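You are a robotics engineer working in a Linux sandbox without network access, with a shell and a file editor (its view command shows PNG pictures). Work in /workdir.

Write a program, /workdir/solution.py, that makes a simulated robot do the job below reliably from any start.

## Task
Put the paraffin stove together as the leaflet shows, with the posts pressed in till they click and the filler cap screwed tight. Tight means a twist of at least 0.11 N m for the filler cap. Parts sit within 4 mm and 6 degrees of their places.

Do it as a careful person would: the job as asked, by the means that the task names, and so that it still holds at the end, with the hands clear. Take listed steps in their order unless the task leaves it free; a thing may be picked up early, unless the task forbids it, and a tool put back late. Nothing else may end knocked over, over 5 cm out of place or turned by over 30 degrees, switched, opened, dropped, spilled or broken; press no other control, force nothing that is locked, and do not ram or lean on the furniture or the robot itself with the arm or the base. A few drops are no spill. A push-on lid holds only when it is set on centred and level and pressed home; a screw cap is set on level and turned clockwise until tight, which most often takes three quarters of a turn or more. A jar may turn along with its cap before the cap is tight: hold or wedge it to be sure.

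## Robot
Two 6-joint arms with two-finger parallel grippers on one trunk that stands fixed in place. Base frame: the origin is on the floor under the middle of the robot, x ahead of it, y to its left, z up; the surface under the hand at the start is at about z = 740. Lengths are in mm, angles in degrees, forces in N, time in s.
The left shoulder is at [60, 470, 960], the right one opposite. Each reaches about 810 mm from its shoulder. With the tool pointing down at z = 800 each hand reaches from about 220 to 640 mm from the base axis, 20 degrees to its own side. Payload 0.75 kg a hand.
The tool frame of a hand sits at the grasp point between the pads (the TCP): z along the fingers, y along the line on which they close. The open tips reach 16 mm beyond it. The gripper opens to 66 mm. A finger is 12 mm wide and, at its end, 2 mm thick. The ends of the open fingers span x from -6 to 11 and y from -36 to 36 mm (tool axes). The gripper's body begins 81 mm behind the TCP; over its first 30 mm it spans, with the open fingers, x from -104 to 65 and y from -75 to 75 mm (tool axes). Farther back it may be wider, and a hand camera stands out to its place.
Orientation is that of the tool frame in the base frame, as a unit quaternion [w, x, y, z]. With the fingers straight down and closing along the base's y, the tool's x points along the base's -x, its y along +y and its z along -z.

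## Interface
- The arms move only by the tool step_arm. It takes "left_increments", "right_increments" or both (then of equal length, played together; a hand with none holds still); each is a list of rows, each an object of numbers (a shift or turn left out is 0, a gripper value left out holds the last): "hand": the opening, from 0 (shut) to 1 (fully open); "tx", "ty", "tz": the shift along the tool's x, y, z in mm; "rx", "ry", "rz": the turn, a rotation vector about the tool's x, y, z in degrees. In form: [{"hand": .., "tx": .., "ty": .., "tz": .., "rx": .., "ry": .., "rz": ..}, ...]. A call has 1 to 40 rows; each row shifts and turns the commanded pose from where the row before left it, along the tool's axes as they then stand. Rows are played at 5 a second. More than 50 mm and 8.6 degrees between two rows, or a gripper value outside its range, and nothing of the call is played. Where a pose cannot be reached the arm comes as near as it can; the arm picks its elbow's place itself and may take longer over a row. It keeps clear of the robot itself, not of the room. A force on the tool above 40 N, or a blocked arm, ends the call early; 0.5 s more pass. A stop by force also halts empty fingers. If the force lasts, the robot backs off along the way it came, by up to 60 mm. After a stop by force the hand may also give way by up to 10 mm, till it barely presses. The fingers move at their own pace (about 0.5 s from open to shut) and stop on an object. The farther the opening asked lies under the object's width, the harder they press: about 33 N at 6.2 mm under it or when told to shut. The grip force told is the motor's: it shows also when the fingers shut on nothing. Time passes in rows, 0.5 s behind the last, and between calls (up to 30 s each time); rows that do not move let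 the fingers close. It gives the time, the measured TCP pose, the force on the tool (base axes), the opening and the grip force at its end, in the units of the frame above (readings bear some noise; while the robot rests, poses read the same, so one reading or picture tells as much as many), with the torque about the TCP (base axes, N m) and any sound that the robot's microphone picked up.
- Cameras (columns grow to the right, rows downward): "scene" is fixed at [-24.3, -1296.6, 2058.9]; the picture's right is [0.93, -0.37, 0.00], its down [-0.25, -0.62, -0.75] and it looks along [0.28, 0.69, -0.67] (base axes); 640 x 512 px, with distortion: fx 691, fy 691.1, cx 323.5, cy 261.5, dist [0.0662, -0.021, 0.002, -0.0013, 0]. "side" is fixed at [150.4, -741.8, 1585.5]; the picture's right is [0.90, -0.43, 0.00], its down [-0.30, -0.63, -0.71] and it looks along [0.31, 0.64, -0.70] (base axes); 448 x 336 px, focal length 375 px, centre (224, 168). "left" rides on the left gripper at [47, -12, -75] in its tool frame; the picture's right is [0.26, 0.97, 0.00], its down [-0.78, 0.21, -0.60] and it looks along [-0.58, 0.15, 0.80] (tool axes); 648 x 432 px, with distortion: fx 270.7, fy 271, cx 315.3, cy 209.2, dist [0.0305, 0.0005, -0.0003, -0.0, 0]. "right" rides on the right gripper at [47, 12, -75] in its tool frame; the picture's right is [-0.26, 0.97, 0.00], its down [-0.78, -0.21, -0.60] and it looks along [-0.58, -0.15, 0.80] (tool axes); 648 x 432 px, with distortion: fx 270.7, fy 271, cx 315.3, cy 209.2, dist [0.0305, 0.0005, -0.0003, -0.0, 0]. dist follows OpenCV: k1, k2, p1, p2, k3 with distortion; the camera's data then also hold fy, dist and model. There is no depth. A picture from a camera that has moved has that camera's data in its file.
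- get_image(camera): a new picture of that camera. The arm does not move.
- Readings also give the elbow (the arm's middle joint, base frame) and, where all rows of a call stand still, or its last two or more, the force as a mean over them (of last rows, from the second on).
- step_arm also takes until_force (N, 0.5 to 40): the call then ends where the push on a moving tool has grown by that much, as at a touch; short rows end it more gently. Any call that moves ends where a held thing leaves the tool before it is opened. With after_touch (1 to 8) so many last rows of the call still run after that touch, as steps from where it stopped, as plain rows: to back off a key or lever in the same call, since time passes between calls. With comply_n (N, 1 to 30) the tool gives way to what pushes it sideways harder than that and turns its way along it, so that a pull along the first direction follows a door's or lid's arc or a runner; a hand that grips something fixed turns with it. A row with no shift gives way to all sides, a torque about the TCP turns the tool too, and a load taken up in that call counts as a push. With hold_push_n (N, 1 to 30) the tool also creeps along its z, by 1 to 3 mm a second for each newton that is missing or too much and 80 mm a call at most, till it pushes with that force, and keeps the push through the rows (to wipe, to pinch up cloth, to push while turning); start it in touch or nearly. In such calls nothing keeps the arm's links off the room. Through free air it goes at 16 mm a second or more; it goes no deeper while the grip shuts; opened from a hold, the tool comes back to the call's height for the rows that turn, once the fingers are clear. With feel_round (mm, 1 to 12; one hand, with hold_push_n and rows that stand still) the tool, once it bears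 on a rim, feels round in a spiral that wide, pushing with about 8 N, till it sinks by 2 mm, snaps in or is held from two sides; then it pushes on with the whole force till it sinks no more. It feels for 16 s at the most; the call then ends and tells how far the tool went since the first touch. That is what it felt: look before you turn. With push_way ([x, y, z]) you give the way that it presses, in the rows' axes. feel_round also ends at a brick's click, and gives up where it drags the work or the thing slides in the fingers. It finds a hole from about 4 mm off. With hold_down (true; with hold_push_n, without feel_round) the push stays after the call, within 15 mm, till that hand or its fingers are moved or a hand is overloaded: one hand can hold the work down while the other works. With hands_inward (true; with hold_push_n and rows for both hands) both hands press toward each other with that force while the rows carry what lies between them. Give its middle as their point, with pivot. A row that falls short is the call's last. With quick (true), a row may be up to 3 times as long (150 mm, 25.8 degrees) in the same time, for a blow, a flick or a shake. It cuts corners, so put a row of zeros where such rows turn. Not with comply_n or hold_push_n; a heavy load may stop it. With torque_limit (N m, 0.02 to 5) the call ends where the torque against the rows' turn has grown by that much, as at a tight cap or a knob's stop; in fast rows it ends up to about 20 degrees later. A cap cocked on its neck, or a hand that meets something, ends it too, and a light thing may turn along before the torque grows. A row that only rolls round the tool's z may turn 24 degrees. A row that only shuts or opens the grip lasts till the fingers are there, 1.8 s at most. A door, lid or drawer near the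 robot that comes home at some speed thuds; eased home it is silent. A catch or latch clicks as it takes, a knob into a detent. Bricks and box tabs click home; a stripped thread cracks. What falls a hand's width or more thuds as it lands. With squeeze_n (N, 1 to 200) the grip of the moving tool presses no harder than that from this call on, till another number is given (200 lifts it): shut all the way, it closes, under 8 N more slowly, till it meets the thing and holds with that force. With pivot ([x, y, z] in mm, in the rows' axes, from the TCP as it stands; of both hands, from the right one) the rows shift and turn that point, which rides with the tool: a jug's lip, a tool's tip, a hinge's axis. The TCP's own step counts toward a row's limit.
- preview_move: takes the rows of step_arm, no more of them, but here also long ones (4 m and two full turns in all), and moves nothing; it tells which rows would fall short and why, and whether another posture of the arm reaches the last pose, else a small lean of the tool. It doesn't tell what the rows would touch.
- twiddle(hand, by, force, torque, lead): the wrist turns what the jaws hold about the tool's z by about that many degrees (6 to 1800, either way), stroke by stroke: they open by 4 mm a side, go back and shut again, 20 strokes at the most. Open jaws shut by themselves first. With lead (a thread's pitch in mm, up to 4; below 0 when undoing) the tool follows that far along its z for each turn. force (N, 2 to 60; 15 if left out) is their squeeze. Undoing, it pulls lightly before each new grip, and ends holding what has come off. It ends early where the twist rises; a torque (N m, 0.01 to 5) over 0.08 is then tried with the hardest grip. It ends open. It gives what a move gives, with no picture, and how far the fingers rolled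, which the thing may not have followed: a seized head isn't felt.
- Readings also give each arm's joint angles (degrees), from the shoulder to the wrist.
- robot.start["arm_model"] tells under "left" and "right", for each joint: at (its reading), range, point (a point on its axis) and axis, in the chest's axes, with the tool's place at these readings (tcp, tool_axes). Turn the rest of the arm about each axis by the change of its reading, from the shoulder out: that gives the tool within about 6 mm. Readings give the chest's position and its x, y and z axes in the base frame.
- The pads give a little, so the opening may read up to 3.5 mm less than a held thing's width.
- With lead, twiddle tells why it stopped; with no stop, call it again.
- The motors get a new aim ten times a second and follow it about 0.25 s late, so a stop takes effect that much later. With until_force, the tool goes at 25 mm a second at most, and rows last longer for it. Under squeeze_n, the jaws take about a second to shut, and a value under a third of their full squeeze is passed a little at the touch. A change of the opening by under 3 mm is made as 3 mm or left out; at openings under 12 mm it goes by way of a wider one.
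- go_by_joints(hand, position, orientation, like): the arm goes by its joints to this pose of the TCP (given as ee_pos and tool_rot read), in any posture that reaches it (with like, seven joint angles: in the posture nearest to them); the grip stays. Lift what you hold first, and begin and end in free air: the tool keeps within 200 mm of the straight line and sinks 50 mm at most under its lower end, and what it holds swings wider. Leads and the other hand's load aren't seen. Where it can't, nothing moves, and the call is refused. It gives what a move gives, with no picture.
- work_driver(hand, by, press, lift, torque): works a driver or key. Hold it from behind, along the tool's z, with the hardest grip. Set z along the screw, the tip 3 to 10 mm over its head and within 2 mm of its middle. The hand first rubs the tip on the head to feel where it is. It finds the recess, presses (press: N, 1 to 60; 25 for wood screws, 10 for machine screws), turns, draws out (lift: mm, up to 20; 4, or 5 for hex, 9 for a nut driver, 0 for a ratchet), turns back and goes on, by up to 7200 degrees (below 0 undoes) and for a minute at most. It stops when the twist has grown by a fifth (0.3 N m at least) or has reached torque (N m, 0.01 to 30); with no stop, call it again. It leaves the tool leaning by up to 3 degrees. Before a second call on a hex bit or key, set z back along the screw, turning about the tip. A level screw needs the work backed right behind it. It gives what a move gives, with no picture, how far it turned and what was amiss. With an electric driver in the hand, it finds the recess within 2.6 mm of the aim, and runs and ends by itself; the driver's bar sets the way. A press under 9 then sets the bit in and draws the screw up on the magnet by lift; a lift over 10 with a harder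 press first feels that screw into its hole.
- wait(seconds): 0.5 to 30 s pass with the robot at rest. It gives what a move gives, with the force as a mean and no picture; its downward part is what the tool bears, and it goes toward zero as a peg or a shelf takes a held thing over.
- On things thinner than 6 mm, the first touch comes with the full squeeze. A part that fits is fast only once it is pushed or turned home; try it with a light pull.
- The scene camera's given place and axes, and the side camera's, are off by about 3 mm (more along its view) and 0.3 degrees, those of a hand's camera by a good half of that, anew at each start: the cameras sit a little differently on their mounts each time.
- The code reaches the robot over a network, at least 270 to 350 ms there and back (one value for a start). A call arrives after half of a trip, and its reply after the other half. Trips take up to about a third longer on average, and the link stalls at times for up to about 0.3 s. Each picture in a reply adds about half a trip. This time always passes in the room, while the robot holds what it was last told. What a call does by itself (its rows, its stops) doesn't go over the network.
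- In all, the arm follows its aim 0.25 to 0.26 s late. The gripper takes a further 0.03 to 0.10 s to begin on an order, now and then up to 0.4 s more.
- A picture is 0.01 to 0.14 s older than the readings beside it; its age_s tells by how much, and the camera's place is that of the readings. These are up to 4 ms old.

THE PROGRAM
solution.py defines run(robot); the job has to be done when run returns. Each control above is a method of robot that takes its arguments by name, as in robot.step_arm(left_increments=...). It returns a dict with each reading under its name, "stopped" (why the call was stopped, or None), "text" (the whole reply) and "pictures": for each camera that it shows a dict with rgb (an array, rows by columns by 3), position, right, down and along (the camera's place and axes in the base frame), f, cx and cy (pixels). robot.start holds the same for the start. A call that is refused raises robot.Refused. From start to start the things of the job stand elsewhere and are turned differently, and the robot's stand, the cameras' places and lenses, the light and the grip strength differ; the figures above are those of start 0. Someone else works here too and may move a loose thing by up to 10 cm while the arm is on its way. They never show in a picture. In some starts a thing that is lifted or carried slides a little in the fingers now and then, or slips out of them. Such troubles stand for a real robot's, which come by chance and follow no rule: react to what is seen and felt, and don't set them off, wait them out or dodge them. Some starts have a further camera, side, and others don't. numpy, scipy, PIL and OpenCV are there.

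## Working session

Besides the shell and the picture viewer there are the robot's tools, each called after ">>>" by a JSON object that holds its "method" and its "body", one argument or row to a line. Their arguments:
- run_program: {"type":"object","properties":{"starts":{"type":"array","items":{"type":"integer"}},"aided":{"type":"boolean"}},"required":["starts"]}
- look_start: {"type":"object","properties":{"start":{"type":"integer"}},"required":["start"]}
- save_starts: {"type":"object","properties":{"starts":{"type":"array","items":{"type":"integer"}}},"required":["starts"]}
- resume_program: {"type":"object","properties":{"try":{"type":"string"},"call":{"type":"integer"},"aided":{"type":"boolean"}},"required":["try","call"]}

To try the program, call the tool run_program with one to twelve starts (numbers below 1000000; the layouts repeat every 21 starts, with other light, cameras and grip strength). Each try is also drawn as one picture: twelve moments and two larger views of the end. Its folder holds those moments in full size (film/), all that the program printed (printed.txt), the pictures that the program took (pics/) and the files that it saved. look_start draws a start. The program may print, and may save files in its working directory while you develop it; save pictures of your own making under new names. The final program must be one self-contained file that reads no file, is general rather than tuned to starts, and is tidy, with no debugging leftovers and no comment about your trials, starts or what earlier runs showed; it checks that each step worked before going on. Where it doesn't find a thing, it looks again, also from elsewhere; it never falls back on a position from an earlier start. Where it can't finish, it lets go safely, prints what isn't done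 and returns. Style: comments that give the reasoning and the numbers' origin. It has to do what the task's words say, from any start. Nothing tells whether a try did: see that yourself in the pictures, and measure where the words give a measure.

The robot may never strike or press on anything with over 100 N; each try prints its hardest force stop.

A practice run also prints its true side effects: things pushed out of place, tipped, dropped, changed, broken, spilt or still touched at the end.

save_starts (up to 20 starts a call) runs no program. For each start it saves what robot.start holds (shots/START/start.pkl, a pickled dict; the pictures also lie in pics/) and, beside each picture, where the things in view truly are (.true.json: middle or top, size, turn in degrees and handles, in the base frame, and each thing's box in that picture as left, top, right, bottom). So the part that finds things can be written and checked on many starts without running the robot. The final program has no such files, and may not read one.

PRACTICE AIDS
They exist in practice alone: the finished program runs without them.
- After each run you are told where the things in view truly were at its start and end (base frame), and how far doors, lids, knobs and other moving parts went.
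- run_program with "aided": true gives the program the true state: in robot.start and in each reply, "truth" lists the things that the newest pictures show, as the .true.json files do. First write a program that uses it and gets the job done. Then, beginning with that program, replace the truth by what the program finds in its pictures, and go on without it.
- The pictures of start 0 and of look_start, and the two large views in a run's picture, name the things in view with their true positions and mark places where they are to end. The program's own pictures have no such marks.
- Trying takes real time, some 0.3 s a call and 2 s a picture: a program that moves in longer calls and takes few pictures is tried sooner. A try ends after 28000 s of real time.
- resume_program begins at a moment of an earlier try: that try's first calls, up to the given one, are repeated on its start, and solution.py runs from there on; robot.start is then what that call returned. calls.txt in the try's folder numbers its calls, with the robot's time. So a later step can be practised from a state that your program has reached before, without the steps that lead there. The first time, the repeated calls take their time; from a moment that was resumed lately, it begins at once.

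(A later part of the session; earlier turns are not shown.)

>>> {"method": "run_program", "body": {
  "starts": [10,11,12,13,14,15,16,17],
  "aided": true
}}

```text
start 10: the program ran to its end; ended at 554 s after 214 calls; force stops 0; side effects: none; picture: runs/058_start10/film.png
truly, at the start (base frame, mm): stove tank middle [501.0, 43.0, 790.0], turned -91.0 degrees; wick middle [561.0, 317.0, 803.0], turned -95.0 degrees; wick middle [558.0, 283.0, 803.0], turned -95.0 degrees; wick middle [555.0, 249.0, 803.0], turned -95.0 degrees; wick middle [552.0, 216.0, 803.0], turned -95.0 degrees; wick middle [597.0, 314.0, 803.0], turned -95.0 degrees; wick middle [594.0, 280.0, 803.0], turned -95.0 degrees; wick middle [591.0, 246.0, 803.0], turned -95.0 degrees; wick middle [588.0, 212.0, 803.0], turned -95.0 degrees; narrow sleeve middle [442.0, -159.0, 780.0], turned -95.0 degrees; wide sleeve middle [560.0, -389.0, 780.0], turned -103.0 degrees; heat jacket middle [610.0, -203.0, 780.0], turned -103.0 degrees; flame spreader middle [292.0, -146.0, 752.0], turned -96.0 degrees; drip plate middle [370.0, 307.0, 748.0], turned -91.0 degrees; pot support middle [354.0, -324.0, 756.0], turned -88.0 degrees; post middle [687.0, 441.0, 814.0], turned -102.0 degrees
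truly, at the end (base frame, mm): stove tank middle [501.0, 43.0, 790.0], turned -91.0 degrees; wick middle [561.0, 317.0, 803.0], turned -95.0 degrees; wick middle [558.0, 283.0, 803.0], turned -95.0 degrees; wick middle [555.0, 249.0, 803.0], turned -95.0 degrees; wick middle [552.0, 216.0, 803.0], turned -95.0 degrees; wick middle [597.0, 314.0, 803.0], turned -95.0 degrees; wick middle [594.0, 280.0, 803.0], turned -95.0 degrees; wick middle [591.0, 246.0, 803.0], turned -95.0 degrees; wick middle [588.0, 212.0, 803.0], turned -95.0 degrees; narrow sleeve middle [442.0, -159.0, 780.0], turned -95.0 degrees; wide sleeve middle [560.0, -389.0, 780.0], turned -103.0 degrees; heat jacket middle [610.0, -203.0, 780.0], turned -103.0 degrees; flame spreader middle [292.0, -146.0, 752.0], turned -96.0 degrees; drip plate middle [370.0, 307.0, 748.0], turned -91.0 degrees; pot support middle [354.0, -324.0, 756.0], turned -88.0 degrees; post middle [450.0, -41.0, 864.0], turned -154.0 degrees
TROUBLE the post is not where it should be

start 11: the program ran to its end; ended at 578 s after 226 calls; force stops 0; side effects: wick leg3 is still touched; picture: runs/058_start11/film.png
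truly, at the start (base frame, mm): stove tank middle [518.0, 34.0, 790.0], turned -94.0 degrees; wick middle [604.0, 319.0, 803.0], turned -91.0 degrees; wick middle [604.0, 285.0, 803.0], turned -91.0 degrees; wick middle [603.0, 251.0, 803.0], turned -91.0 degrees; wick middle [603.0, 217.0, 803.0], turned -91.0 degrees; wick middle [640.0, 318.0, 803.0], turned -91.0 degrees; wick middle [640.0, 284.0, 803.0], turned -91.0 degrees; wick middle [639.0, 250.0, 803.0], turned -91.0 degrees; wick middle [639.0, 216.0, 803.0], turned -91.0 degrees; narrow sleeve middle [298.0, -59.0, 780.0], turned -94.0 degrees; wide sleeve middle [521.0, -388.0, 780.0], turned -85.0 degrees; heat jacket middle [541.0, -213.0, 780.0], turned -97.0 degrees; flame spreader middle [302.0, -179.0, 752.0], turned -99.0 degrees; drip plate middle [380.0, 336.0, 748.0], turned -88.0 degrees; pot support middle [349.0, -333.0, 756.0], turned -91.0 degrees; post middle [554.0, 473.0, 814.0], turned -59.0 degrees
truly, at the end (base frame, mm): stove tank middle [518.0, 33.0, 790.0], turned -94.0 degrees; wick middle [604.0, 319.0, 803.0], turned -91.0 degrees; wick middle [604.0, 285.0, 803.0], turned -91.0 degrees; wick middle [603.0, 251.0, 803.0], turned -91.0 degrees; wick middle [603.0, 217.0, 803.0], turned -91.0 degrees; wick middle [640.0, 318.0, 803.0], turned -91.0 degrees; wick middle [640.0, 284.0, 803.0], turned -91.0 degrees; wick middle [639.0, 250.0, 803.0], turned -91.0 degrees; wick middle [639.0, 216.0, 803.0], turned -91.0 degrees; narrow sleeve middle [298.0, -59.0, 780.0], turned -94.0 degrees; wide sleeve middle [521.0, -388.0, 780.0], turned -85.0 degrees; heat jacket middle [541.0, -213.0, 780.0], turned -97.0 degrees; flame spreader middle [302.0, -179.0, 752.0], turned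 -99.0 degrees; drip plate middle [380.0, 336.0, 748.0], turned -88.0 degrees; pot support middle [349.0, -333.0, 756.0], turned -91.0 degrees; post middle [616.0, 27.0, 864.0], turned -27.0 degrees
TROUBLE the left hand has no free way

start 12: the program ran to its end; ended at 533 s after 198 calls; force stops 0; side effects: none; picture: runs/058_start12/film.png
truly, at the start (base frame, mm): stove tank middle [489.0, 37.0, 790.0], turned -95.0 degrees; wick middle [549.0, 309.0, 803.0], turned -94.0 degrees; wick middle [547.0, 276.0, 803.0], turned -94.0 degrees; wick middle [545.0, 242.0, 803.0], turned -94.0 degrees; wick middle [543.0, 208.0, 803.0], turned -94.0 degrees; wick middle [585.0, 307.0, 803.0], turned -94.0 degrees; wick middle [583.0, 273.0, 803.0], turned -94.0 degrees; wick middle [581.0, 239.0, 803.0], turned -94.0 degrees; wick middle [579.0, 205.0, 803.0], turned -94.0 degrees; narrow sleeve middle [389.0, -193.0, 780.0], turned -87.0 degrees; wide sleeve middle [553.0, -365.0, 780.0], turned -100.0 degrees; heat jacket middle [546.0, -186.0, 780.0], turned -80.0 degrees; flame spreader middle [290.0, -161.0, 752.0], turned -77.0 degrees; drip plate middle [384.0, 342.0, 748.0], turned -90.0 degrees; pot support middle [359.0, -334.0, 756.0], turned -91.0 degrees; post middle [679.0, 378.0, 814.0], turned -107.0 degrees
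truly, at the end (base frame, mm): stove tank middle [489.0, 37.0, 790.0], turned -95.0 degrees; wick middle [549.0, 309.0, 803.0], turned -94.0 degrees; wick middle [547.0, 276.0, 803.0], turned -94.0 degrees; wick middle [545.0, 242.0, 803.0], turned -94.0 degrees; wick middle [543.0, 208.0, 803.0], turned -94.0 degrees; wick middle [585.0, 307.0, 803.0], turned -94.0 degrees; wick middle [583.0, 273.0, 803.0], turned -94.0 degrees; wick middle [581.0, 239.0, 803.0], turned -94.0 degrees; wick middle [579.0, 205.0, 803.0], turned -94.0 degrees; narrow sleeve middle [389.0, -193.0, 780.0], turned -87.0 degrees; wide sleeve middle [553.0, -365.0, 780.0], turned -100.0 degrees; heat jacket middle [546.0, -186.0, 780.0], turned -80.0 degrees; flame spreader middle [290.0, -161.0, 752.0], turned -77.0 degrees; drip plate middle [384.0, 342.0, 748.0], turned -90.0 degrees; pot support middle [359.0, -334.0, 756.0], turned -91.0 degrees; post middle [642.0, 189.0, 745.0], turned 171.0 degrees
TROUBLE there is no way to handle the post

start 13: the program ran to its end; ended at 601 s after 275 calls; force stops 0; side effects: wick leg3 is still touched; picture: runs/058_start13/film.png
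truly, at the start (base frame, mm): stove tank middle [510.0, 33.0, 790.0], turned -84.0 degrees; wick middle [557.0, 306.0, 803.0], turned -90.0 degrees; wick middle [557.0, 272.0, 803.0], turned -90.0 degrees; wick middle [557.0, 238.0, 803.0], turned -90.0 degrees; wick middle [557.0, 204.0, 803.0], turned -90.0 degrees; wick middle [593.0, 306.0, 803.0], turned -90.0 degrees; wick middle [593.0, 272.0, 803.0], turned -90.0 degrees; wick middle [593.0, 238.0, 803.0], turned -90.0 degrees; wick middle [593.0, 204.0, 803.0], turned -90.0 degrees; narrow sleeve middle [404.0, -154.0, 780.0], turned -100.0 degrees; wide sleeve middle [563.0, -387.0, 780.0], turned -124.0 degrees; heat jacket middle [563.0, -206.0, 780.0], turned -98.0 degrees; flame spreader middle [318.0, -101.0, 752.0], turned -102.0 degrees; drip plate middle [371.0, 362.0, 748.0], turned -88.0 degrees; pot support middle [367.0, -311.0, 756.0], turned -88.0 degrees; post middle [615.0, 462.0, 814.0], turned -74.0 degrees
truly, at the end (base frame, mm): stove tank middle [416.0, 114.0, 790.0], turned -108.0 degrees; wick middle [564.0, 321.0, 803.0], turned -91.0 degrees; wick middle [563.0, 287.0, 803.0], turned -92.0 degrees; wick middle [562.0, 253.0, 803.0], turned -92.0 degrees; wick middle [561.0, 219.0, 803.0], turned -92.0 degrees; wick middle [600.0, 320.0, 803.0], turned -92.0 degrees; wick middle [599.0, 286.0, 803.0], turned -92.0 degrees; wick middle [598.0, 252.0, 803.0], turned -92.0 degrees; wick middle [597.0, 218.0, 803.0], turned -92.0 degrees; narrow sleeve middle [404.0, -154.0, 780.0], turned -100.0 degrees; wide sleeve middle [563.0, -387.0, 780.0], turned -124.0 degrees; heat jacket middle [563.0, -206.0, 780.0], turned -98.0 degrees; flame spreader middle [318.0, -101.0,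 752.0], turned -102.0 degrees; drip plate middle [371.0, 362.0, 748.0], turned -88.0 degrees; pot support middle [367.0, -311.0, 756.0], turned -88.0 degrees; post middle [509.0, 84.0, 864.0], turned -78.0 degrees
TROUBLE the left hand has no free way

start 14: the program ran to its end; ended at 348 s after 147 calls; force stops 0; side effects: none; picture: runs/058_start14/film.png
truly, at the start (base frame, mm): stove tank middle [519.0, 12.0, 790.0], turned -90.0 degrees; wick middle [559.0, 289.0, 803.0], turned -91.0 degrees; wick middle [559.0, 255.0, 803.0], turned -91.0 degrees; wick middle [559.0, 221.0, 803.0], turned -91.0 degrees; wick middle [558.0, 187.0, 803.0], turned -91.0 degrees; wick middle [595.0, 289.0, 803.0], turned -91.0 degrees; wick middle [595.0, 255.0, 803.0], turned -91.0 degrees; wick middle [595.0, 221.0, 803.0], turned -91.0 degrees; wick middle [594.0, 187.0, 803.0], turned -91.0 degrees; narrow sleeve middle [304.0, -45.0, 780.0], turned -100.0 degrees; wide sleeve middle [598.0, -364.0, 780.0], turned -78.0 degrees; heat jacket middle [557.0, -207.0, 780.0], turned -101.0 degrees; flame spreader middle [332.0, -137.0, 752.0], turned -86.0 degrees; drip plate middle [399.0, 349.0, 748.0], turned -88.0 degrees; pot support middle [357.0, -321.0, 756.0], turned -81.0 degrees; post middle [625.0, 455.0, 814.0], turned -107.0 degrees
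truly, at the end (base frame, mm): stove tank middle [520.0, 11.0, 790.0], turned -90.0 degrees; wick middle [559.0, 289.0, 803.0], turned -91.0 degrees; wick middle [559.0, 255.0, 803.0], turned -91.0 degrees; wick middle [559.0, 221.0, 803.0], turned -91.0 degrees; wick middle [558.0, 187.0, 803.0], turned -91.0 degrees; wick middle [595.0, 289.0, 803.0], turned -91.0 degrees; wick middle [595.0, 255.0, 803.0], turned -91.0 degrees; wick middle [595.0, 221.0, 803.0], turned -91.0 degrees; wick middle [594.0, 187.0, 803.0], turned -91.0 degrees; narrow sleeve middle [304.0, -45.0, 780.0], turned -100.0 degrees; wide sleeve middle [598.0, -364.0, 780.0], turned -78.0 degrees; heat jacket middle [557.0, -207.0, 780.0], turned -101.0 degrees; flame spreader middle [332.0, -137.0, 752.0], turned -86.0 degrees; drip plate middle [399.0, 349.0, 748.0], turned -88.0 degrees; pot support middle [357.0, -321.0, 756.0], turned -81.0 degrees; post middle [471.0, -74.0, 864.0], turned -151.0 degrees

start 15: the program ran to its end; ended at 373 s after 156 calls; force stops 0; side effects: none; picture: runs/058_start15/film.png
truly, at the start (base frame, mm): stove tank middle [506.0, 23.0, 790.0], turned -97.0 degrees; wick middle [566.0, 319.0, 803.0], turned -89.0 degrees; wick middle [566.0, 285.0, 803.0], turned -89.0 degrees; wick middle [567.0, 251.0, 803.0], turned -89.0 degrees; wick middle [567.0, 217.0, 803.0], turned -89.0 degrees; wick middle [602.0, 320.0, 803.0], turned -89.0 degrees; wick middle [602.0, 286.0, 803.0], turned -89.0 degrees; wick middle [603.0, 252.0, 803.0], turned -89.0 degrees; wick middle [603.0, 218.0, 803.0], turned -89.0 degrees; narrow sleeve middle [408.0, -163.0, 780.0], turned -91.0 degrees; wide sleeve middle [582.0, -360.0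, 780.0], turned -63.0 degrees; heat jacket middle [543.0, -212.0, 780.0], turned -89.0 degrees; flame spreader middle [303.0, -141.0, 752.0], turned -93.0 degrees; drip plate middle [392.0, 334.0, 748.0], turned -91.0 degrees; pot support middle [344.0, -329.0, 756.0], turned -88.0 degrees; post middle [636.0, 439.0, 814.0], turned -81.0 degrees
truly, at the end (base frame, mm): stove tank middle [507.0, 22.0, 790.0], turned -96.0 degrees; wick middle [566.0, 319.0, 803.0], turned -89.0 degrees; wick middle [566.0, 285.0, 803.0], turned -89.0 degrees; wick middle [567.0, 251.0, 803.0], turned -89.0 degrees; wick middle [567.0, 217.0, 803.0], turned -89.0 degrees; wick middle [602.0, 320.0, 803.0], turned -89.0 degrees; wick middle [602.0, 286.0, 803.0], turned -89.0 degrees; wick middle [603.0, 252.0, 803.0], turned -89.0 degrees; wick middle [603.0, 218.0, 803.0], turned -89.0 degrees; narrow sleeve middle [408.0, -163.0, 780.0], turned -91.0 degrees; wide sleeve middle [582.0, -360.0, 780.0], turned -63.0 degrees; heat jacket middle [543.0, -212.0, 780.0], turned -89.0 degrees; flame spreader middle [303.0, -141.0, 752.0], turned -93.0 degrees; drip plate middle [392.0, 334.0, 748.0], turned -91.0 degrees; pot support middle [344.0, -329.0, 756.0], turned -88.0 degrees; post middle [604.0, 12.0, 864.0], turned -55.0 degrees

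start 16: the program ran to its end; ended at 492 s after 229 calls; force stops 0; side effects: wick leg2 is still touched; picture: runs/058_start16/film.png
truly, at the start (base frame, mm): stove tank middle [523.0, 34.0, 790.0], turned -86.0 degrees; wick middle [598.0, 308.0, 803.0], turned -77.0 degrees; wick middle [605.0, 275.0, 803.0], turned -77.0 degrees; wick middle [613.0, 241.0, 803.0], turned -77.0 degrees; wick middle [620.0, 208.0, 803.0], turned -77.0 degrees; wick middle [633.0, 316.0, 803.0], turned -77.0 degrees; wick middle [640.0, 283.0, 803.0], turned -77.0 degrees; wick middle [648.0, 249.0, 803.0], turned -77.0 degrees; wick middle [655.0, 216.0, 803.0], turned -77.0 degrees; narrow sleeve middle [416.0, -162.0, 780.0], turned -97.0 degrees; wide sleeve middle [574.0, -360.0, 780.0], turned -79.0 degrees; heat jacket middle [568.0, -194.0, 780.0], turned -98.0 degrees; flame spreader middle [303.0, -158.0, 752.0], turned -79.0 degrees; drip plate middle [393.0, 351.0, 748.0], turned -89.0 degrees; pot support middle [348.0, -309.0, 756.0], turned -87.0 degrees; post middle [580.0, 486.0, 814.0], turned -102.0 degrees
truly, at the end (base frame, mm): stove tank middle [523.0, 33.0, 790.0], turned -86.0 degrees; wick middle [598.0, 308.0, 803.0], turned -77.0 degrees; wick middle [605.0, 275.0, 803.0], turned -77.0 degrees; wick middle [613.0, 241.0, 803.0], turned -77.0 degrees; wick middle [620.0, 208.0, 803.0], turned -77.0 degrees; wick middle [633.0, 316.0, 803.0], turned -77.0 degrees; wick middle [640.0, 283.0, 803.0], turned -77.0 degrees; wick middle [648.0, 249.0, 803.0], turned -77.0 degrees; wick middle [655.0, 216.0, 803.0], turned -77.0 degrees; narrow sleeve middle [416.0, -162.0, 780.0], turned -97.0 degrees; wide sleeve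 middle [574.0, -360.0, 780.0], turned -79.0 degrees; heat jacket middle [568.0, -194.0, 780.0], turned -98.0 degrees; flame spreader middle [303.0, -158.0, 752.0], turned -79.0 degrees; drip plate middle [393.0, 351.0, 748.0], turned -89.0 degrees; pot support middle [348.0, -309.0, 756.0], turned -87.0 degrees; post middle [480.0, -55.0, 864.0], turned -178.0 degrees
TROUBLE the post did not go in

start 17: the program ran to its end; ended at 612 s after 252 calls; force stops 0; side effects: none; picture: runs/058_start17/film.png
truly, at the start (base frame, mm): stove tank middle [458.0, 45.0, 790.0], turned -90.0 degrees; wick middle [576.0, 305.0, 803.0], turned -87.0 degrees; wick middle [578.0, 271.0, 803.0], turned -87.0 degrees; wick middle [579.0, 237.0, 803.0], turned -87.0 degrees; wick middle [581.0, 203.0, 803.0], turned -87.0 degrees; wick middle [612.0, 306.0, 803.0], turned -87.0 degrees; wick middle [614.0, 272.0, 803.0], turned -87.0 degrees; wick middle [615.0, 239.0, 803.0], turned -87.0 degrees; wick middle [617.0, 205.0, 803.0], turned -87.0 degrees; narrow sleeve middle [397.0, -179.0, 780.0], turned -116.0 degrees; wide sleeve middle [642.0, -336.0, 780.0], turned -85.0 degrees; heat jacket middle [548.0, -177.0, 780.0], turned -82.0 degrees; flame spreader middle [304.0, -167.0, 752.0], turned -78.0 degrees; drip plate middle [407.0, 360.0, 748.0], turned -86.0 degrees; pot support middle [364.0, -375.0, 756.0], turned -88.0 degrees; post middle [657.0, 429.0, 814.0], turned -72.0 degrees
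truly, at the end (base frame, mm): stove tank middle [459.0, 45.0, 790.0], turned -90.0 degrees; wick middle [576.0, 305.0, 803.0], turned -87.0 degrees; wick middle [578.0, 271.0, 803.0], turned -87.0 degrees; wick middle [579.0, 237.0, 803.0], turned -87.0 degrees; wick middle [581.0, 203.0, 803.0], turned -87.0 degrees; wick middle [612.0, 306.0, 803.0], turned -87.0 degrees; wick middle [614.0, 272.0, 803.0], turned -87.0 degrees; wick middle [615.0, 239.0, 803.0], turned -87.0 degrees; wick middle [617.0, 205.0, 803.0], turned -87.0 degrees; narrow sleeve middle [397.0, -179.0, 780.0], turned -116.0 degrees; wide sleeve middle [642.0, -336.0, 780.0], turned -85.0 degrees; heat jacket middle [548.0, -177.0, 780.0], turned -82.0 degrees; flame spreader middle [304.0, -167.0, 752.0], turned -78.0 degrees; drip plate middle [407.0, 360.0, 748.0], turned -86.0 degrees; pot support middle [364.0, -375.0, 756.0], turned -88.0 degrees; post middle [557.0, 45.0, 864.0], turned -71.0 degrees
TROUBLE the fingers missed the post
```

```bash
cd /workdir; for s in 10 11 12 13; do echo "### $s"; sed -n '/DROP/,$p' runs/058_start$s/dev.txt | grep -v '   evidence\|^miss\|   press\|making room\|  guess\|pictures from\|^held\|^pressed\|snap\|click' | cut -c1-210 | head -48; done
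```

```text
### 10
>> DROP post row 5 at [676.17 406.13 884.38]
Trying again, as the post slipped out.
== saved f2 at call 111 t=280.2
  rod [703.36 392.58  43.94] [ 0.88  0.15 -0.45] 56.99
   found post mid [707.44 392.99 782.32] axis [ 0.92  0.15 -0.37] | truth [[687.0, 441.0, 814.0]]
plan post left 15.3 38.0 [-3. 49. 68.  1. 23.  0.] [-54.  49.  59.   2.  33.  -2.]
grasp [ 1.17 -0.17 -1.14] opening 8.5 [0.57, 0.57]
  lower 1.0,-0.3,11.6 0.0,0.6,8.8 -1.0,-0.0,6.2 -0.8,0.4,4.3 -0.7,0.5,3.3 -0.3,1.2,0.6 -0.0,-2.1,0.4 1.3,0.6,-0.5 -0.1,-0.8,-0.5 0.4,-0.6,-3.5 0.4,0.2,-6.4 0.5,-0.0,-14.6 2.0,-1.3,-15.3/6 z 2.7 tilt 0.4 [ 0.6 -
plan post left -inf 76.0 [ -2.  99.   0. -26. 153. -25.] [-41.  26.  96.   0.  21.   2.]
plan post right -inf 76.0 [ 46.  96.   0.  60. 136.  62.] [ 67.  80.   0. -33.  83.  67.]
turn round 5.8 1500 [-12.29   0.    10.95   0.    60.     0.  ] [ -9.  69.  31.   3.  70. -16.] [310.   493.49 746.1 ] [-0.  1.  0.] [ -14.   33.  130.   51.   36. -149.]
  close look 13.1 [711.5  393.65 783.49] [ 0.92  0.13 -0.36]
Trying again, as the post lies the other way round.
plan post left 12.7 33.0 [-11.  56.  66.  23.  28. -34.] [-27.  43.  68. -39.  68. -79.]
plan post left 12.4 25.0 [-10.  59.  56.  12.  40. -23.] [-25.  44.  70. -48.  69. -72.]
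Trying again, as the post is not where it should be.
== saved f3 at call 153 t=378.2
  rod [700.44 392.17  47.64] [-0.9  -0.14  0.4 ] 97.89
   found post mid [700.9  392.24 788.16] axis [ 0.91  0.14 -0.39] | truth [[450.0, -41.0, 864.0]]
plan post left -inf 77.0 [ -2.  99.   0. -28. 154. -25.] [-41.  27.  96.   0.  20.   2.]
plan post right -inf 77.0 [ 46.  96.   0.  62. 136.  65.] [ 67.  80.   0. -33.  83.  67.]
turn round 6.3 1488 [-12.29   0.    10.95   0.    60.     0.  ] [ -8.  68.  33.   2.  71. -15.] [310.   626.49 746.17] [ 0. -1. -0.] [ 45.  41. 109. -26.  53. 157.]
  close look 12.1 [701.06 392.17 788.17] [ 0.91  0.14 -0.39]
Trying again, as the post lies the other way round.
plan post left 12.4 23.0 [-10.  58.  57.  10.  42. -23.] [-25.  44.  70. -48.  69. -72.]
plan post left 11.9 15.0 [ -9.  63.  45.   5.  57. -18.] [-22.  46.  72. -56.  71. -66.]
  close look 5.8 [701.06 392.24 788.18] [-0.91 -0.16  0.39]
grasp [-0.48 -1.23  2.1 ] opening 0.0 [0.16, 0.16]
Trying again, as the fingers missed the post.
== saved f4 at call 184 t=454.3
  rod [699.94 392.45  47.26] [-0.9  -0.13  0.41] 89.47
   found post mid [700.   392.45 787.85] axis [ 0.91  0.14 -0.4 ] | truth [[450.0, -41.0, 864.0]]
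plan post left -inf 77.0 [ -2.  99.   0. -27. 154. -25.] [-41.  26.  96.   0.  20.   2.]
plan post right -inf 77.0 [ 46.  96.   0.  62. 136.  65.] [ 67.  80.   0. -33.  83.  67.]
turn round 6.2 1476 [-12.29   0.    10.95   0.    60.     0.  ] [ -9.  68.  33.   2.  71. -15.] [310.   626.49 746.07] [ 0. -1. -0.] [ 45.  41. 109. -26.  53. 157.]
  close look 12.3 [697.34 391.88 787.98] [ 0.94  0.13 -0.32]
Trying again, as the post lies the other way round.
plan post left 11.3 27.0 [-11.  55.  64.  14.  34. 154.] [-52.  29.  96.  57.  31. -82.]
plan post left 12.1 19.0 [-10.  59.  54.   7.  48. -19.] [-22.  46.  72. -56.  71. -66.]
Trying again, as the post is not where it should be.
== saved f5 at call 199 t=504.6
  rod [701.12 392.59  46.35] [ 0.91  0.13 -0.4 ] 90.0
   found post mid [701.28 392.71 786.98] axis [ 0.91  0.14 -0.39] | truth [[450.0, -41.0, 864.0]]
plan post left -inf 77.0 [ -2.  99.   0. -27. 154. -25.] [-41.  26.  96.   0.  20.   2.]
plan post right -inf 77.0 [ 46.  96.   0.  62. 136.  64.] [ 67.  80.   0. -33.  83.  67.]
turn round 6.2 1512 [-12.29   0.    10.95   0.    60.     0.  ] [ -8.  68.  33.   2.  71. -15.] [310.   493.49 745.86] [-0.  1.  0.] [ -14.   33.  129.   51.   36. -149.]
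  close look 10.2 [701.55 392.6  787.02] [ 0.91  0.14 -0.39]
Trying again, as the post lies the other way round.
### 11
>> DROP post row 9 at [593.03 321.7  893.11]
  [110] !! step_arm None ['heard: thud']
Trying again, as the post slipped out.
== saved f1 at call 117 t=302.6
  rod [589.73 310.35  54.8 ] [ 0.01 -0.99 -0.16] 174.4
   found post mid [589.71 310.08 794.67] axis [ 0.01 -0.99 -0.17] | truth [[616.0, 27.0, 864.0]]
plan post left -inf 64.0 [-39.  97.   0.  61. 119.  70.] [-54.  53.  51.   5.  40.   8.]
plan post right -inf 64.0 [ 45.  96.  -0.  61.  48. 102.] [45. 37. 78.  3. 29. -6.]
turn round 8.4 756 [-12.29   0.    28.95  90.     0.   155.88] [ -8.  58.  56. -16.  64. -82.] [310.   493.47 745.66] [-0.  1.  0.] [-13.  33. 130.  61.  37.  34.]
  close look 11.6 [590.96 313.49 795.23] [-0.02 -0.99 -0.17]
grasp [-2.39  1.21  8.44] opening 0.0 [0.22, 0.22]
Trying again, as the fingers missed the post.
plan post left -inf 64.0 [-39.  97.   0.  62. 117.  72.] [-54.  53.  51.   5.  40.   8.]
plan post right -inf 64.0 [ 46.  96.  -0.  60.  46. 105.] [45. 37. 78.  3. 29. -6.]
turn round 8.1 804 [-12.29   0.    28.95  90.     0.   155.88] [ -8.  59.  54. -16.  67. -80.] [310.   493.47 745.64] [-0.  1.  0.] [-13.  33. 130.  62.  37.  33.]
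  close look 18.0 [590.88 313.73 795.91] [-0.04 -0.99 -0.16]
grasp [-1.3  -0.63  5.87] opening 0.0 [0.23, 0.24]
Trying again, as the fingers missed the post.
== saved f2 at call 156 t=391.5
  rod [577.53 324.74  70.61] [-0.22 -0.9   0.37] 178.46
   found post mid [577.48 324.38 810.6 ] axis [-0.22 -0.9   0.37] | truth [[616.0, 27.0, 864.0]]
plan post left 2.0 17.0 [-28.  60.  47.  23.  77.  79.] [-48.  51.  64. -47.  27.  74.]
plan post left 1.3 17.0 [ -28.   59.   47.   23.   77. -101.] [ -48.   51.   64.  -46.   27. -107.]
Trying again, as the post is not where it should be.
== saved f3 at call 168 t=427.3
  rod [580.37 318.24  65.39] [ 0.17  0.94 -0.29] 180.75
   found post mid [580.32 317.9  805.38] axis [-0.17 -0.94  0.29] | truth [[616.0, 27.0, 864.0]]
plan post left -5.9 13.0 [-27.  62.  44.  20.  78.  77.] [-44.  54.  63. -68.  37. 101.]
turn round 6.4 948 [-11.5    0.    14.   127.28   0.   127.28] [ -7.  61.  52. -11.  69. -73.] [276.75 452.38 745.45] [0.5  0.87 0.  ] [ -4.  24. 136.   7.  19. 123.]
  close look 30.5 [589.85 318.26 804.26] [-0.02 -0.96  0.28]
grasp [-1.08  0.98  6.34] opening 8.4 [0.34, 0.34]
plan post left 13.7 46.0 [ 29.  52.  95. -15.  75. -10.] [-54.  50.  61.   4.  25.   9.]
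  close look 21.6 [309.92 509.68 746.28] [0.49 0.87 0.01]
grasp [-3.08 -0.49  1.99] opening 8.9 [0.3, 0.3]
Trying again, as the left hand has no free way.
Trying again, as the left hand has no free way.
Trying again, as the left hand has no free way.
Trying again, as the left hand has no free way.
TROUBLE the left hand has no free way
== saved end at call 226 t=578.2
real 563s cpu 93s calls 227
### 12
>> DROP post row 9 at [636.76 226.32 864.74]
  [124] !! step_arm None ['heard: thud']
Trying again, as the post slipped out.
== saved f1 at call 131 t=308.8
  rod [637.46 186.81   5.3 ] [0.15 0.99 0.03] 118.75
   found post mid [637.45 186.8  744.85] axis [-0.15 -0.99 -0.04] | truth [[642.0, 189.0, 745.0]]
plan post left -inf 56.0 [-42.  97.  -0.  47. 111.  60.] [-54.  46.  63.  -3.  33.  -2.]
plan post right -inf 56.0 [ 38.  98.   0.  53.  45. 118.] [50. 34. 84. -5. 24. 15.]
turn round -12.5 1416 [-12.22  -2.6   51.53  -7.85  74.71  10.23] [-21.  76.  31. -13.  57.  80.] [252.41 126.75 744.23] [0.87 0.5  0.  ] [ -60.   48.   89.   16.   55. -104.]
plan post left -inf 56.0 [-42.  97.  -0.  47. 111.  60.] [-54.  46.  63.  -3.  33.  -2.]
plan post right -inf 56.0 [ 38.  98.   0.  53.  45. 118.] [50. 34. 84. -5. 24. 15.]
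Trying again, as there is no way to handle the post.
== saved f2 at call 140 t=329.7
  rod [630.3  190.97  22.23] [ 0.28  0.92 -0.29] 129.47
   found post mid [631.71 190.86 761.98] axis [-0.28 -0.92  0.29] | truth [[642.0, 189.0, 745.0]]
plan post left -inf 37.0 [-39.  91.  -0.  33. 101.  67.] [-54.  46.  63.  -2.  33.  -3.]
plan post right -inf 37.0 [ 43.  91.   0.  24.  55. 148.] [50. 33. 84. -4. 24. 15.]
turn round -10.8 1404 [ -11.23   -5.    107.05 -143.14  -30.43  -82.64] [ -35.   73.   33.   22.   58. -131.] [202.41 126.75 744.24] [0.87 0.5  0.  ] [-39.  57.  78. -23.  76. 110.]
plan post left -inf 37.0 [-39.  91.  -0.  33. 101.  67.] [-54.  46.  63.  -2.  33.  -3.]
plan post right -inf 37.0 [ 43.  91.   0.  24.  55. 148.] [50. 33. 84. -4. 24. 15.]
Trying again, as there is no way to handle the post.
== saved f3 at call 149 t=360.3
  rod [631.25 188.97  17.4 ] [-0.25 -0.94  0.22] 131.93
   found post mid [633.12 189.05 757.39] axis [-0.25 -0.94  0.22] | truth [[642.0, 189.0, 745.0]]
plan post left -inf 41.0 [-40.  93.  -0.  36. 103.  64.] [-54.  46.  63.  -2.  33.  -3.]
plan post right -inf 41.0 [ 42.  93.   0.  30.  52. 141.] [50. 33. 85. -4. 24. 15.]
turn round -11.4 1392 [-11.25  -2.39  50.    -9.42  89.64   9.42] [-20.  75.  31. -14.  59.  83.] [202.41 126.75 744.29] [0.87 0.5  0.  ] [-59.  44.  95.  -2.  51. -94.]
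plan post left -inf 41.0 [-40.  93.  -0.  36. 103.  64.] [-54.  46.  63.  -2.  33.  -3.]
plan post right -inf 41.0 [ 42.  93.   0.  30.  52. 141.] [50. 33. 85. -4. 24. 15.]
Trying again, as there is no way to handle the post.
== saved f4 at call 158 t=391.4
  rod [631.   187.96  13.82] [ 0.23  0.96 -0.16] 130.75
   found post mid [632.64 188.12 753.62] axis [-0.23 -0.96  0.16] | truth [[642.0, 189.0, 745.0]]
plan post left -inf 45.0 [-41.  94.  -0.  39. 104.  63.] [-54.  46.  64.  -2.  33.  -3.]
plan post right -inf 45.0 [ 41.  94.   0.  34.  49. 137.] [50. 33. 85. -5. 24. 16.]
turn round -11.7 1404 [ -12.22   -2.6    69.53 -103.57  -10.89 -134.98] [-18.  76.  32. -28.  58. -88.] [226.75 102.41 744.28] [0.5  0.87 0.  ] [-60.  47.  90.   7.  59.  52.]
plan post left -inf 45.0 [-41.  94.  -0.  39. 104.  63.] [-54.  46.  64.  -2.  33.  -3.]
plan post right -inf 45.0 [ 41.  94.   0.  34.  49. 137.] [50. 33. 85. -5. 24. 16.]
Trying again, as there is no way to handle the post.
== saved f5 at call 166 t=420.1
  rod [629.13 189.16  17.69] [ 0.25  0.94 -0.22] 130.81
   found post mid [630.9  188.72 757.71] axis [-0.25 -0.94  0.22] | truth [[642.0, 189.0, 745.0]]
plan post left -inf 41.0 [-40.  93.  -0.  36. 103.  64.] [-54.  46.  63.  -2.  33.  -3.]
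plan post right -inf 41.0 [ 42.  93.   0.  29.  52. 142.] [50. 33. 85. -5. 24. 15.]
turn round -10.8 1404 [-11.25  -2.39  50.    -9.42  89.64   9.42] [-20.  75.  31. -14.  59.  84.] [202.41 126.75 744.19] [0.87 0.5  0.  ] [-59.  45.  95.  -1.  51. -93.]
plan post left -inf 41.0 [-40.  93.  -0.  36. 103.  64.] [-54.  46.  63.  -2.  33.  -3.]
plan post right -inf 41.0 [ 42.  93.   0.  29.  52. 142.] [50. 33. 85. -5. 24. 15.]
Trying again, as there is no way to handle the post.
### 13
>> DROP post row 5 at [633.94 396.04 877.62]
Trying again, as the post slipped out.
== saved f1 at call 114 t=286.9
  rod [706.71 412.8   24.66] [ 0.87  0.37 -0.33] 69.59
   found post mid [707.41 413.13 763.39] axis [ 0.87  0.37 -0.33] | truth [[609.0, 43.0, 864.0]]
plan post left -inf 73.0 [  3.  99.   0. -39. 147. -36.] [-51.  55.  47.  -3.  42.   5.]
plan post right -inf 73.0 [ 48.  97.  -0.  48. 146.  46.] [44. 37. 79.  3. 28. -6.]
turn round 3.2 996 [-12.02   2.56  46.95   6.28  59.77 -10.88] [ -3.  73.  30.  -6.  62. -28.] [310.   626.5  743.52] [ 0. -1. -0.] [ 37.  42. 107. -22.  59. 140.]
  close look 9.9 [707.83 413.13 763.91] [ 0.87  0.37 -0.33]
grasp [2.58 0.03 4.16] opening 8.6 [0.19, 0.19]
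plan post left 10.8 38.0 [-17.  37. 128.  56.  44.  22.] [-51.  49.  66.  -9.  13.  11.]
  close look 34.0 [310.39 560.3  743.58] [ 0.01 -1.   -0.  ]
Trying again, as the post lies the other way round.
plan post left 12.1 38.0 [ 47.  45. 107. -31.  61. -19.] [-51.  49.  66.  -9.  13.  11.]
plan post left 12.1 38.0 [ 47.  45. 107. -31.  61. -19.] [-51.  49.  66.  -9.  13.  11.]
  close look 29.6 [310.95 560.02 744.11] [-0.01  1.    0.01]
grasp [-2.76 -1.05  1.57] opening 8.6 [0.31, 0.4]
  lower 1.7,0.1,13.1 -1.2,-0.9,9.8 0.6,1.3,4.5 -0.3,1.4,3.7 -0.9,0.9,2.4 -0.4,-3.2,4.9 0.1,-0.1,2.5 -0.4,0.6,-0.5 -0.1,-0.3,-3.0 -0.3,-0.6,-6.2 1.6,-2.1,-8.3/2 3.5,-4.9,-8.3/6 z 9.7 tilt 1.5 [-1.4  0.4  6.5]
Trying again, as the post did not go in.
  lower 1.1,-0.4,13.0 -0.5,-0.8,9.2 0.0,-0.0,5.8 -0.2,0.8,1.8 0.1,0.3,-0.3 0.3,-0.1,-3.2 0.3,0.4,-6.7 0.3,-0.3,-12.9 0.9,-1.1,-12.9/2 1.4,-2.7,-12.9/4 2.2,-3.5,-13.0/8 z 5.0 tilt 1.2 [-0.6 -1.3  9.3]
  [218] !! step_arm None ["left hand out of reach, approached as far as the arm can: row 3 (row 3: the arm can't take that pose from this posture; short by 5.0 mm and 0.0 degrees)"]
Trying again, as the post did not go in.
  lower 6.7,3.1,-78.9 z -60.9 tilt 2.0 [-1.1  1.7  2.9]
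Trying again, as the post did not go in.
Trying again, as the tank is not where it should be.
== saved f2 at call 239 t=520.6
   found tank mid [444.67 126.79 789.24] axis [-0. -0.  1.] | truth []
overreach 7.894436972340827 [444.67 126.8  738.54   0.02   0.   -19.31]
  [250] !! step_arm None ['left hand out of reach, approached as far as the arm can: row 2 (row 2: joint 6 at its end (1 is at the shoulder); short by 28.0 mm and 1.0 degrees)']
  [254] !! step_arm None ["left hand out of reach, approached as far as the arm can: row 3 (row 3: the arm would meet the robot's body; short by 3.0 mm and 1.0 degrees)"]
  [255] !! step_arm None ["left hand out of reach, approached as far as the arm can: row 1 (row 1: the arm would meet the robot's body; short by 26.0 mm and 8.0 degrees)"]
draw tank [-31.71 -17.07   0.  ] 5.868625835617439 right [-50.23 -91.25  73.26] 150.0
  socket 17.5
  drawn [ 2.2  0.3 -0.2]
== saved f3 at call 262 t=578.3
  [263] !! step_arm None ["left hand out of reach, approached as far as the arm can: row 1 (row 1: the arm would meet the robot's body; short by 32.0 mm and 1.0 degrees)"]
  [265] !! step_arm None ["left hand out of reach, approached as far as the arm can: row 1 (row 1: the arm would meet the robot's body; short by 43.0 mm and 0.0 degrees)"]
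  [267] !! step_arm None ['left hand out of reach, approached as far as the arm can: row 2 (row 2: joint 4, 5 at its end (1 is at the shoulder); short by 16.0 mm and 7.0 degrees)']
  [269] !! step_arm None ['left hand out of reach, approached as far as the arm can: row 1 (row 1: joint 4, 5 at its end (1 is at the shoulder); short by 16.0 mm and 6.0 degrees)']
   NOT FOUND tank mid [444.92 126.69 789.25] axis [-0. -0.  1.] | truth []
Trying again, as the left hand has no free way.
== saved f4 at call 271 t=595.1
  [272] !! step_arm None ['left hand out of reach, approached as far as the arm can: row 1 (row 1: joint 4, 5 at its end (1 is at the shoulder); short by 17.0 mm and 7.0 degrees)']
   NOT FOUND tank mid [444.92 126.69 789.25] axis [-0. -0.  1.] | truth []
Trying again, as the left hand has no free way.
== saved f5 at call 273 t=598.1
  [274] !! step_arm None ['left hand out of reach, approached as far as the arm can: row 1 (row 1: joint 4, 5 at its end (1 is at the shoulder); short by 33.0 mm and 0.0 degrees)']
   NOT FOUND tank mid [444.92 126.69 789.25] axis [-0. -0.  1.] | truth []
```

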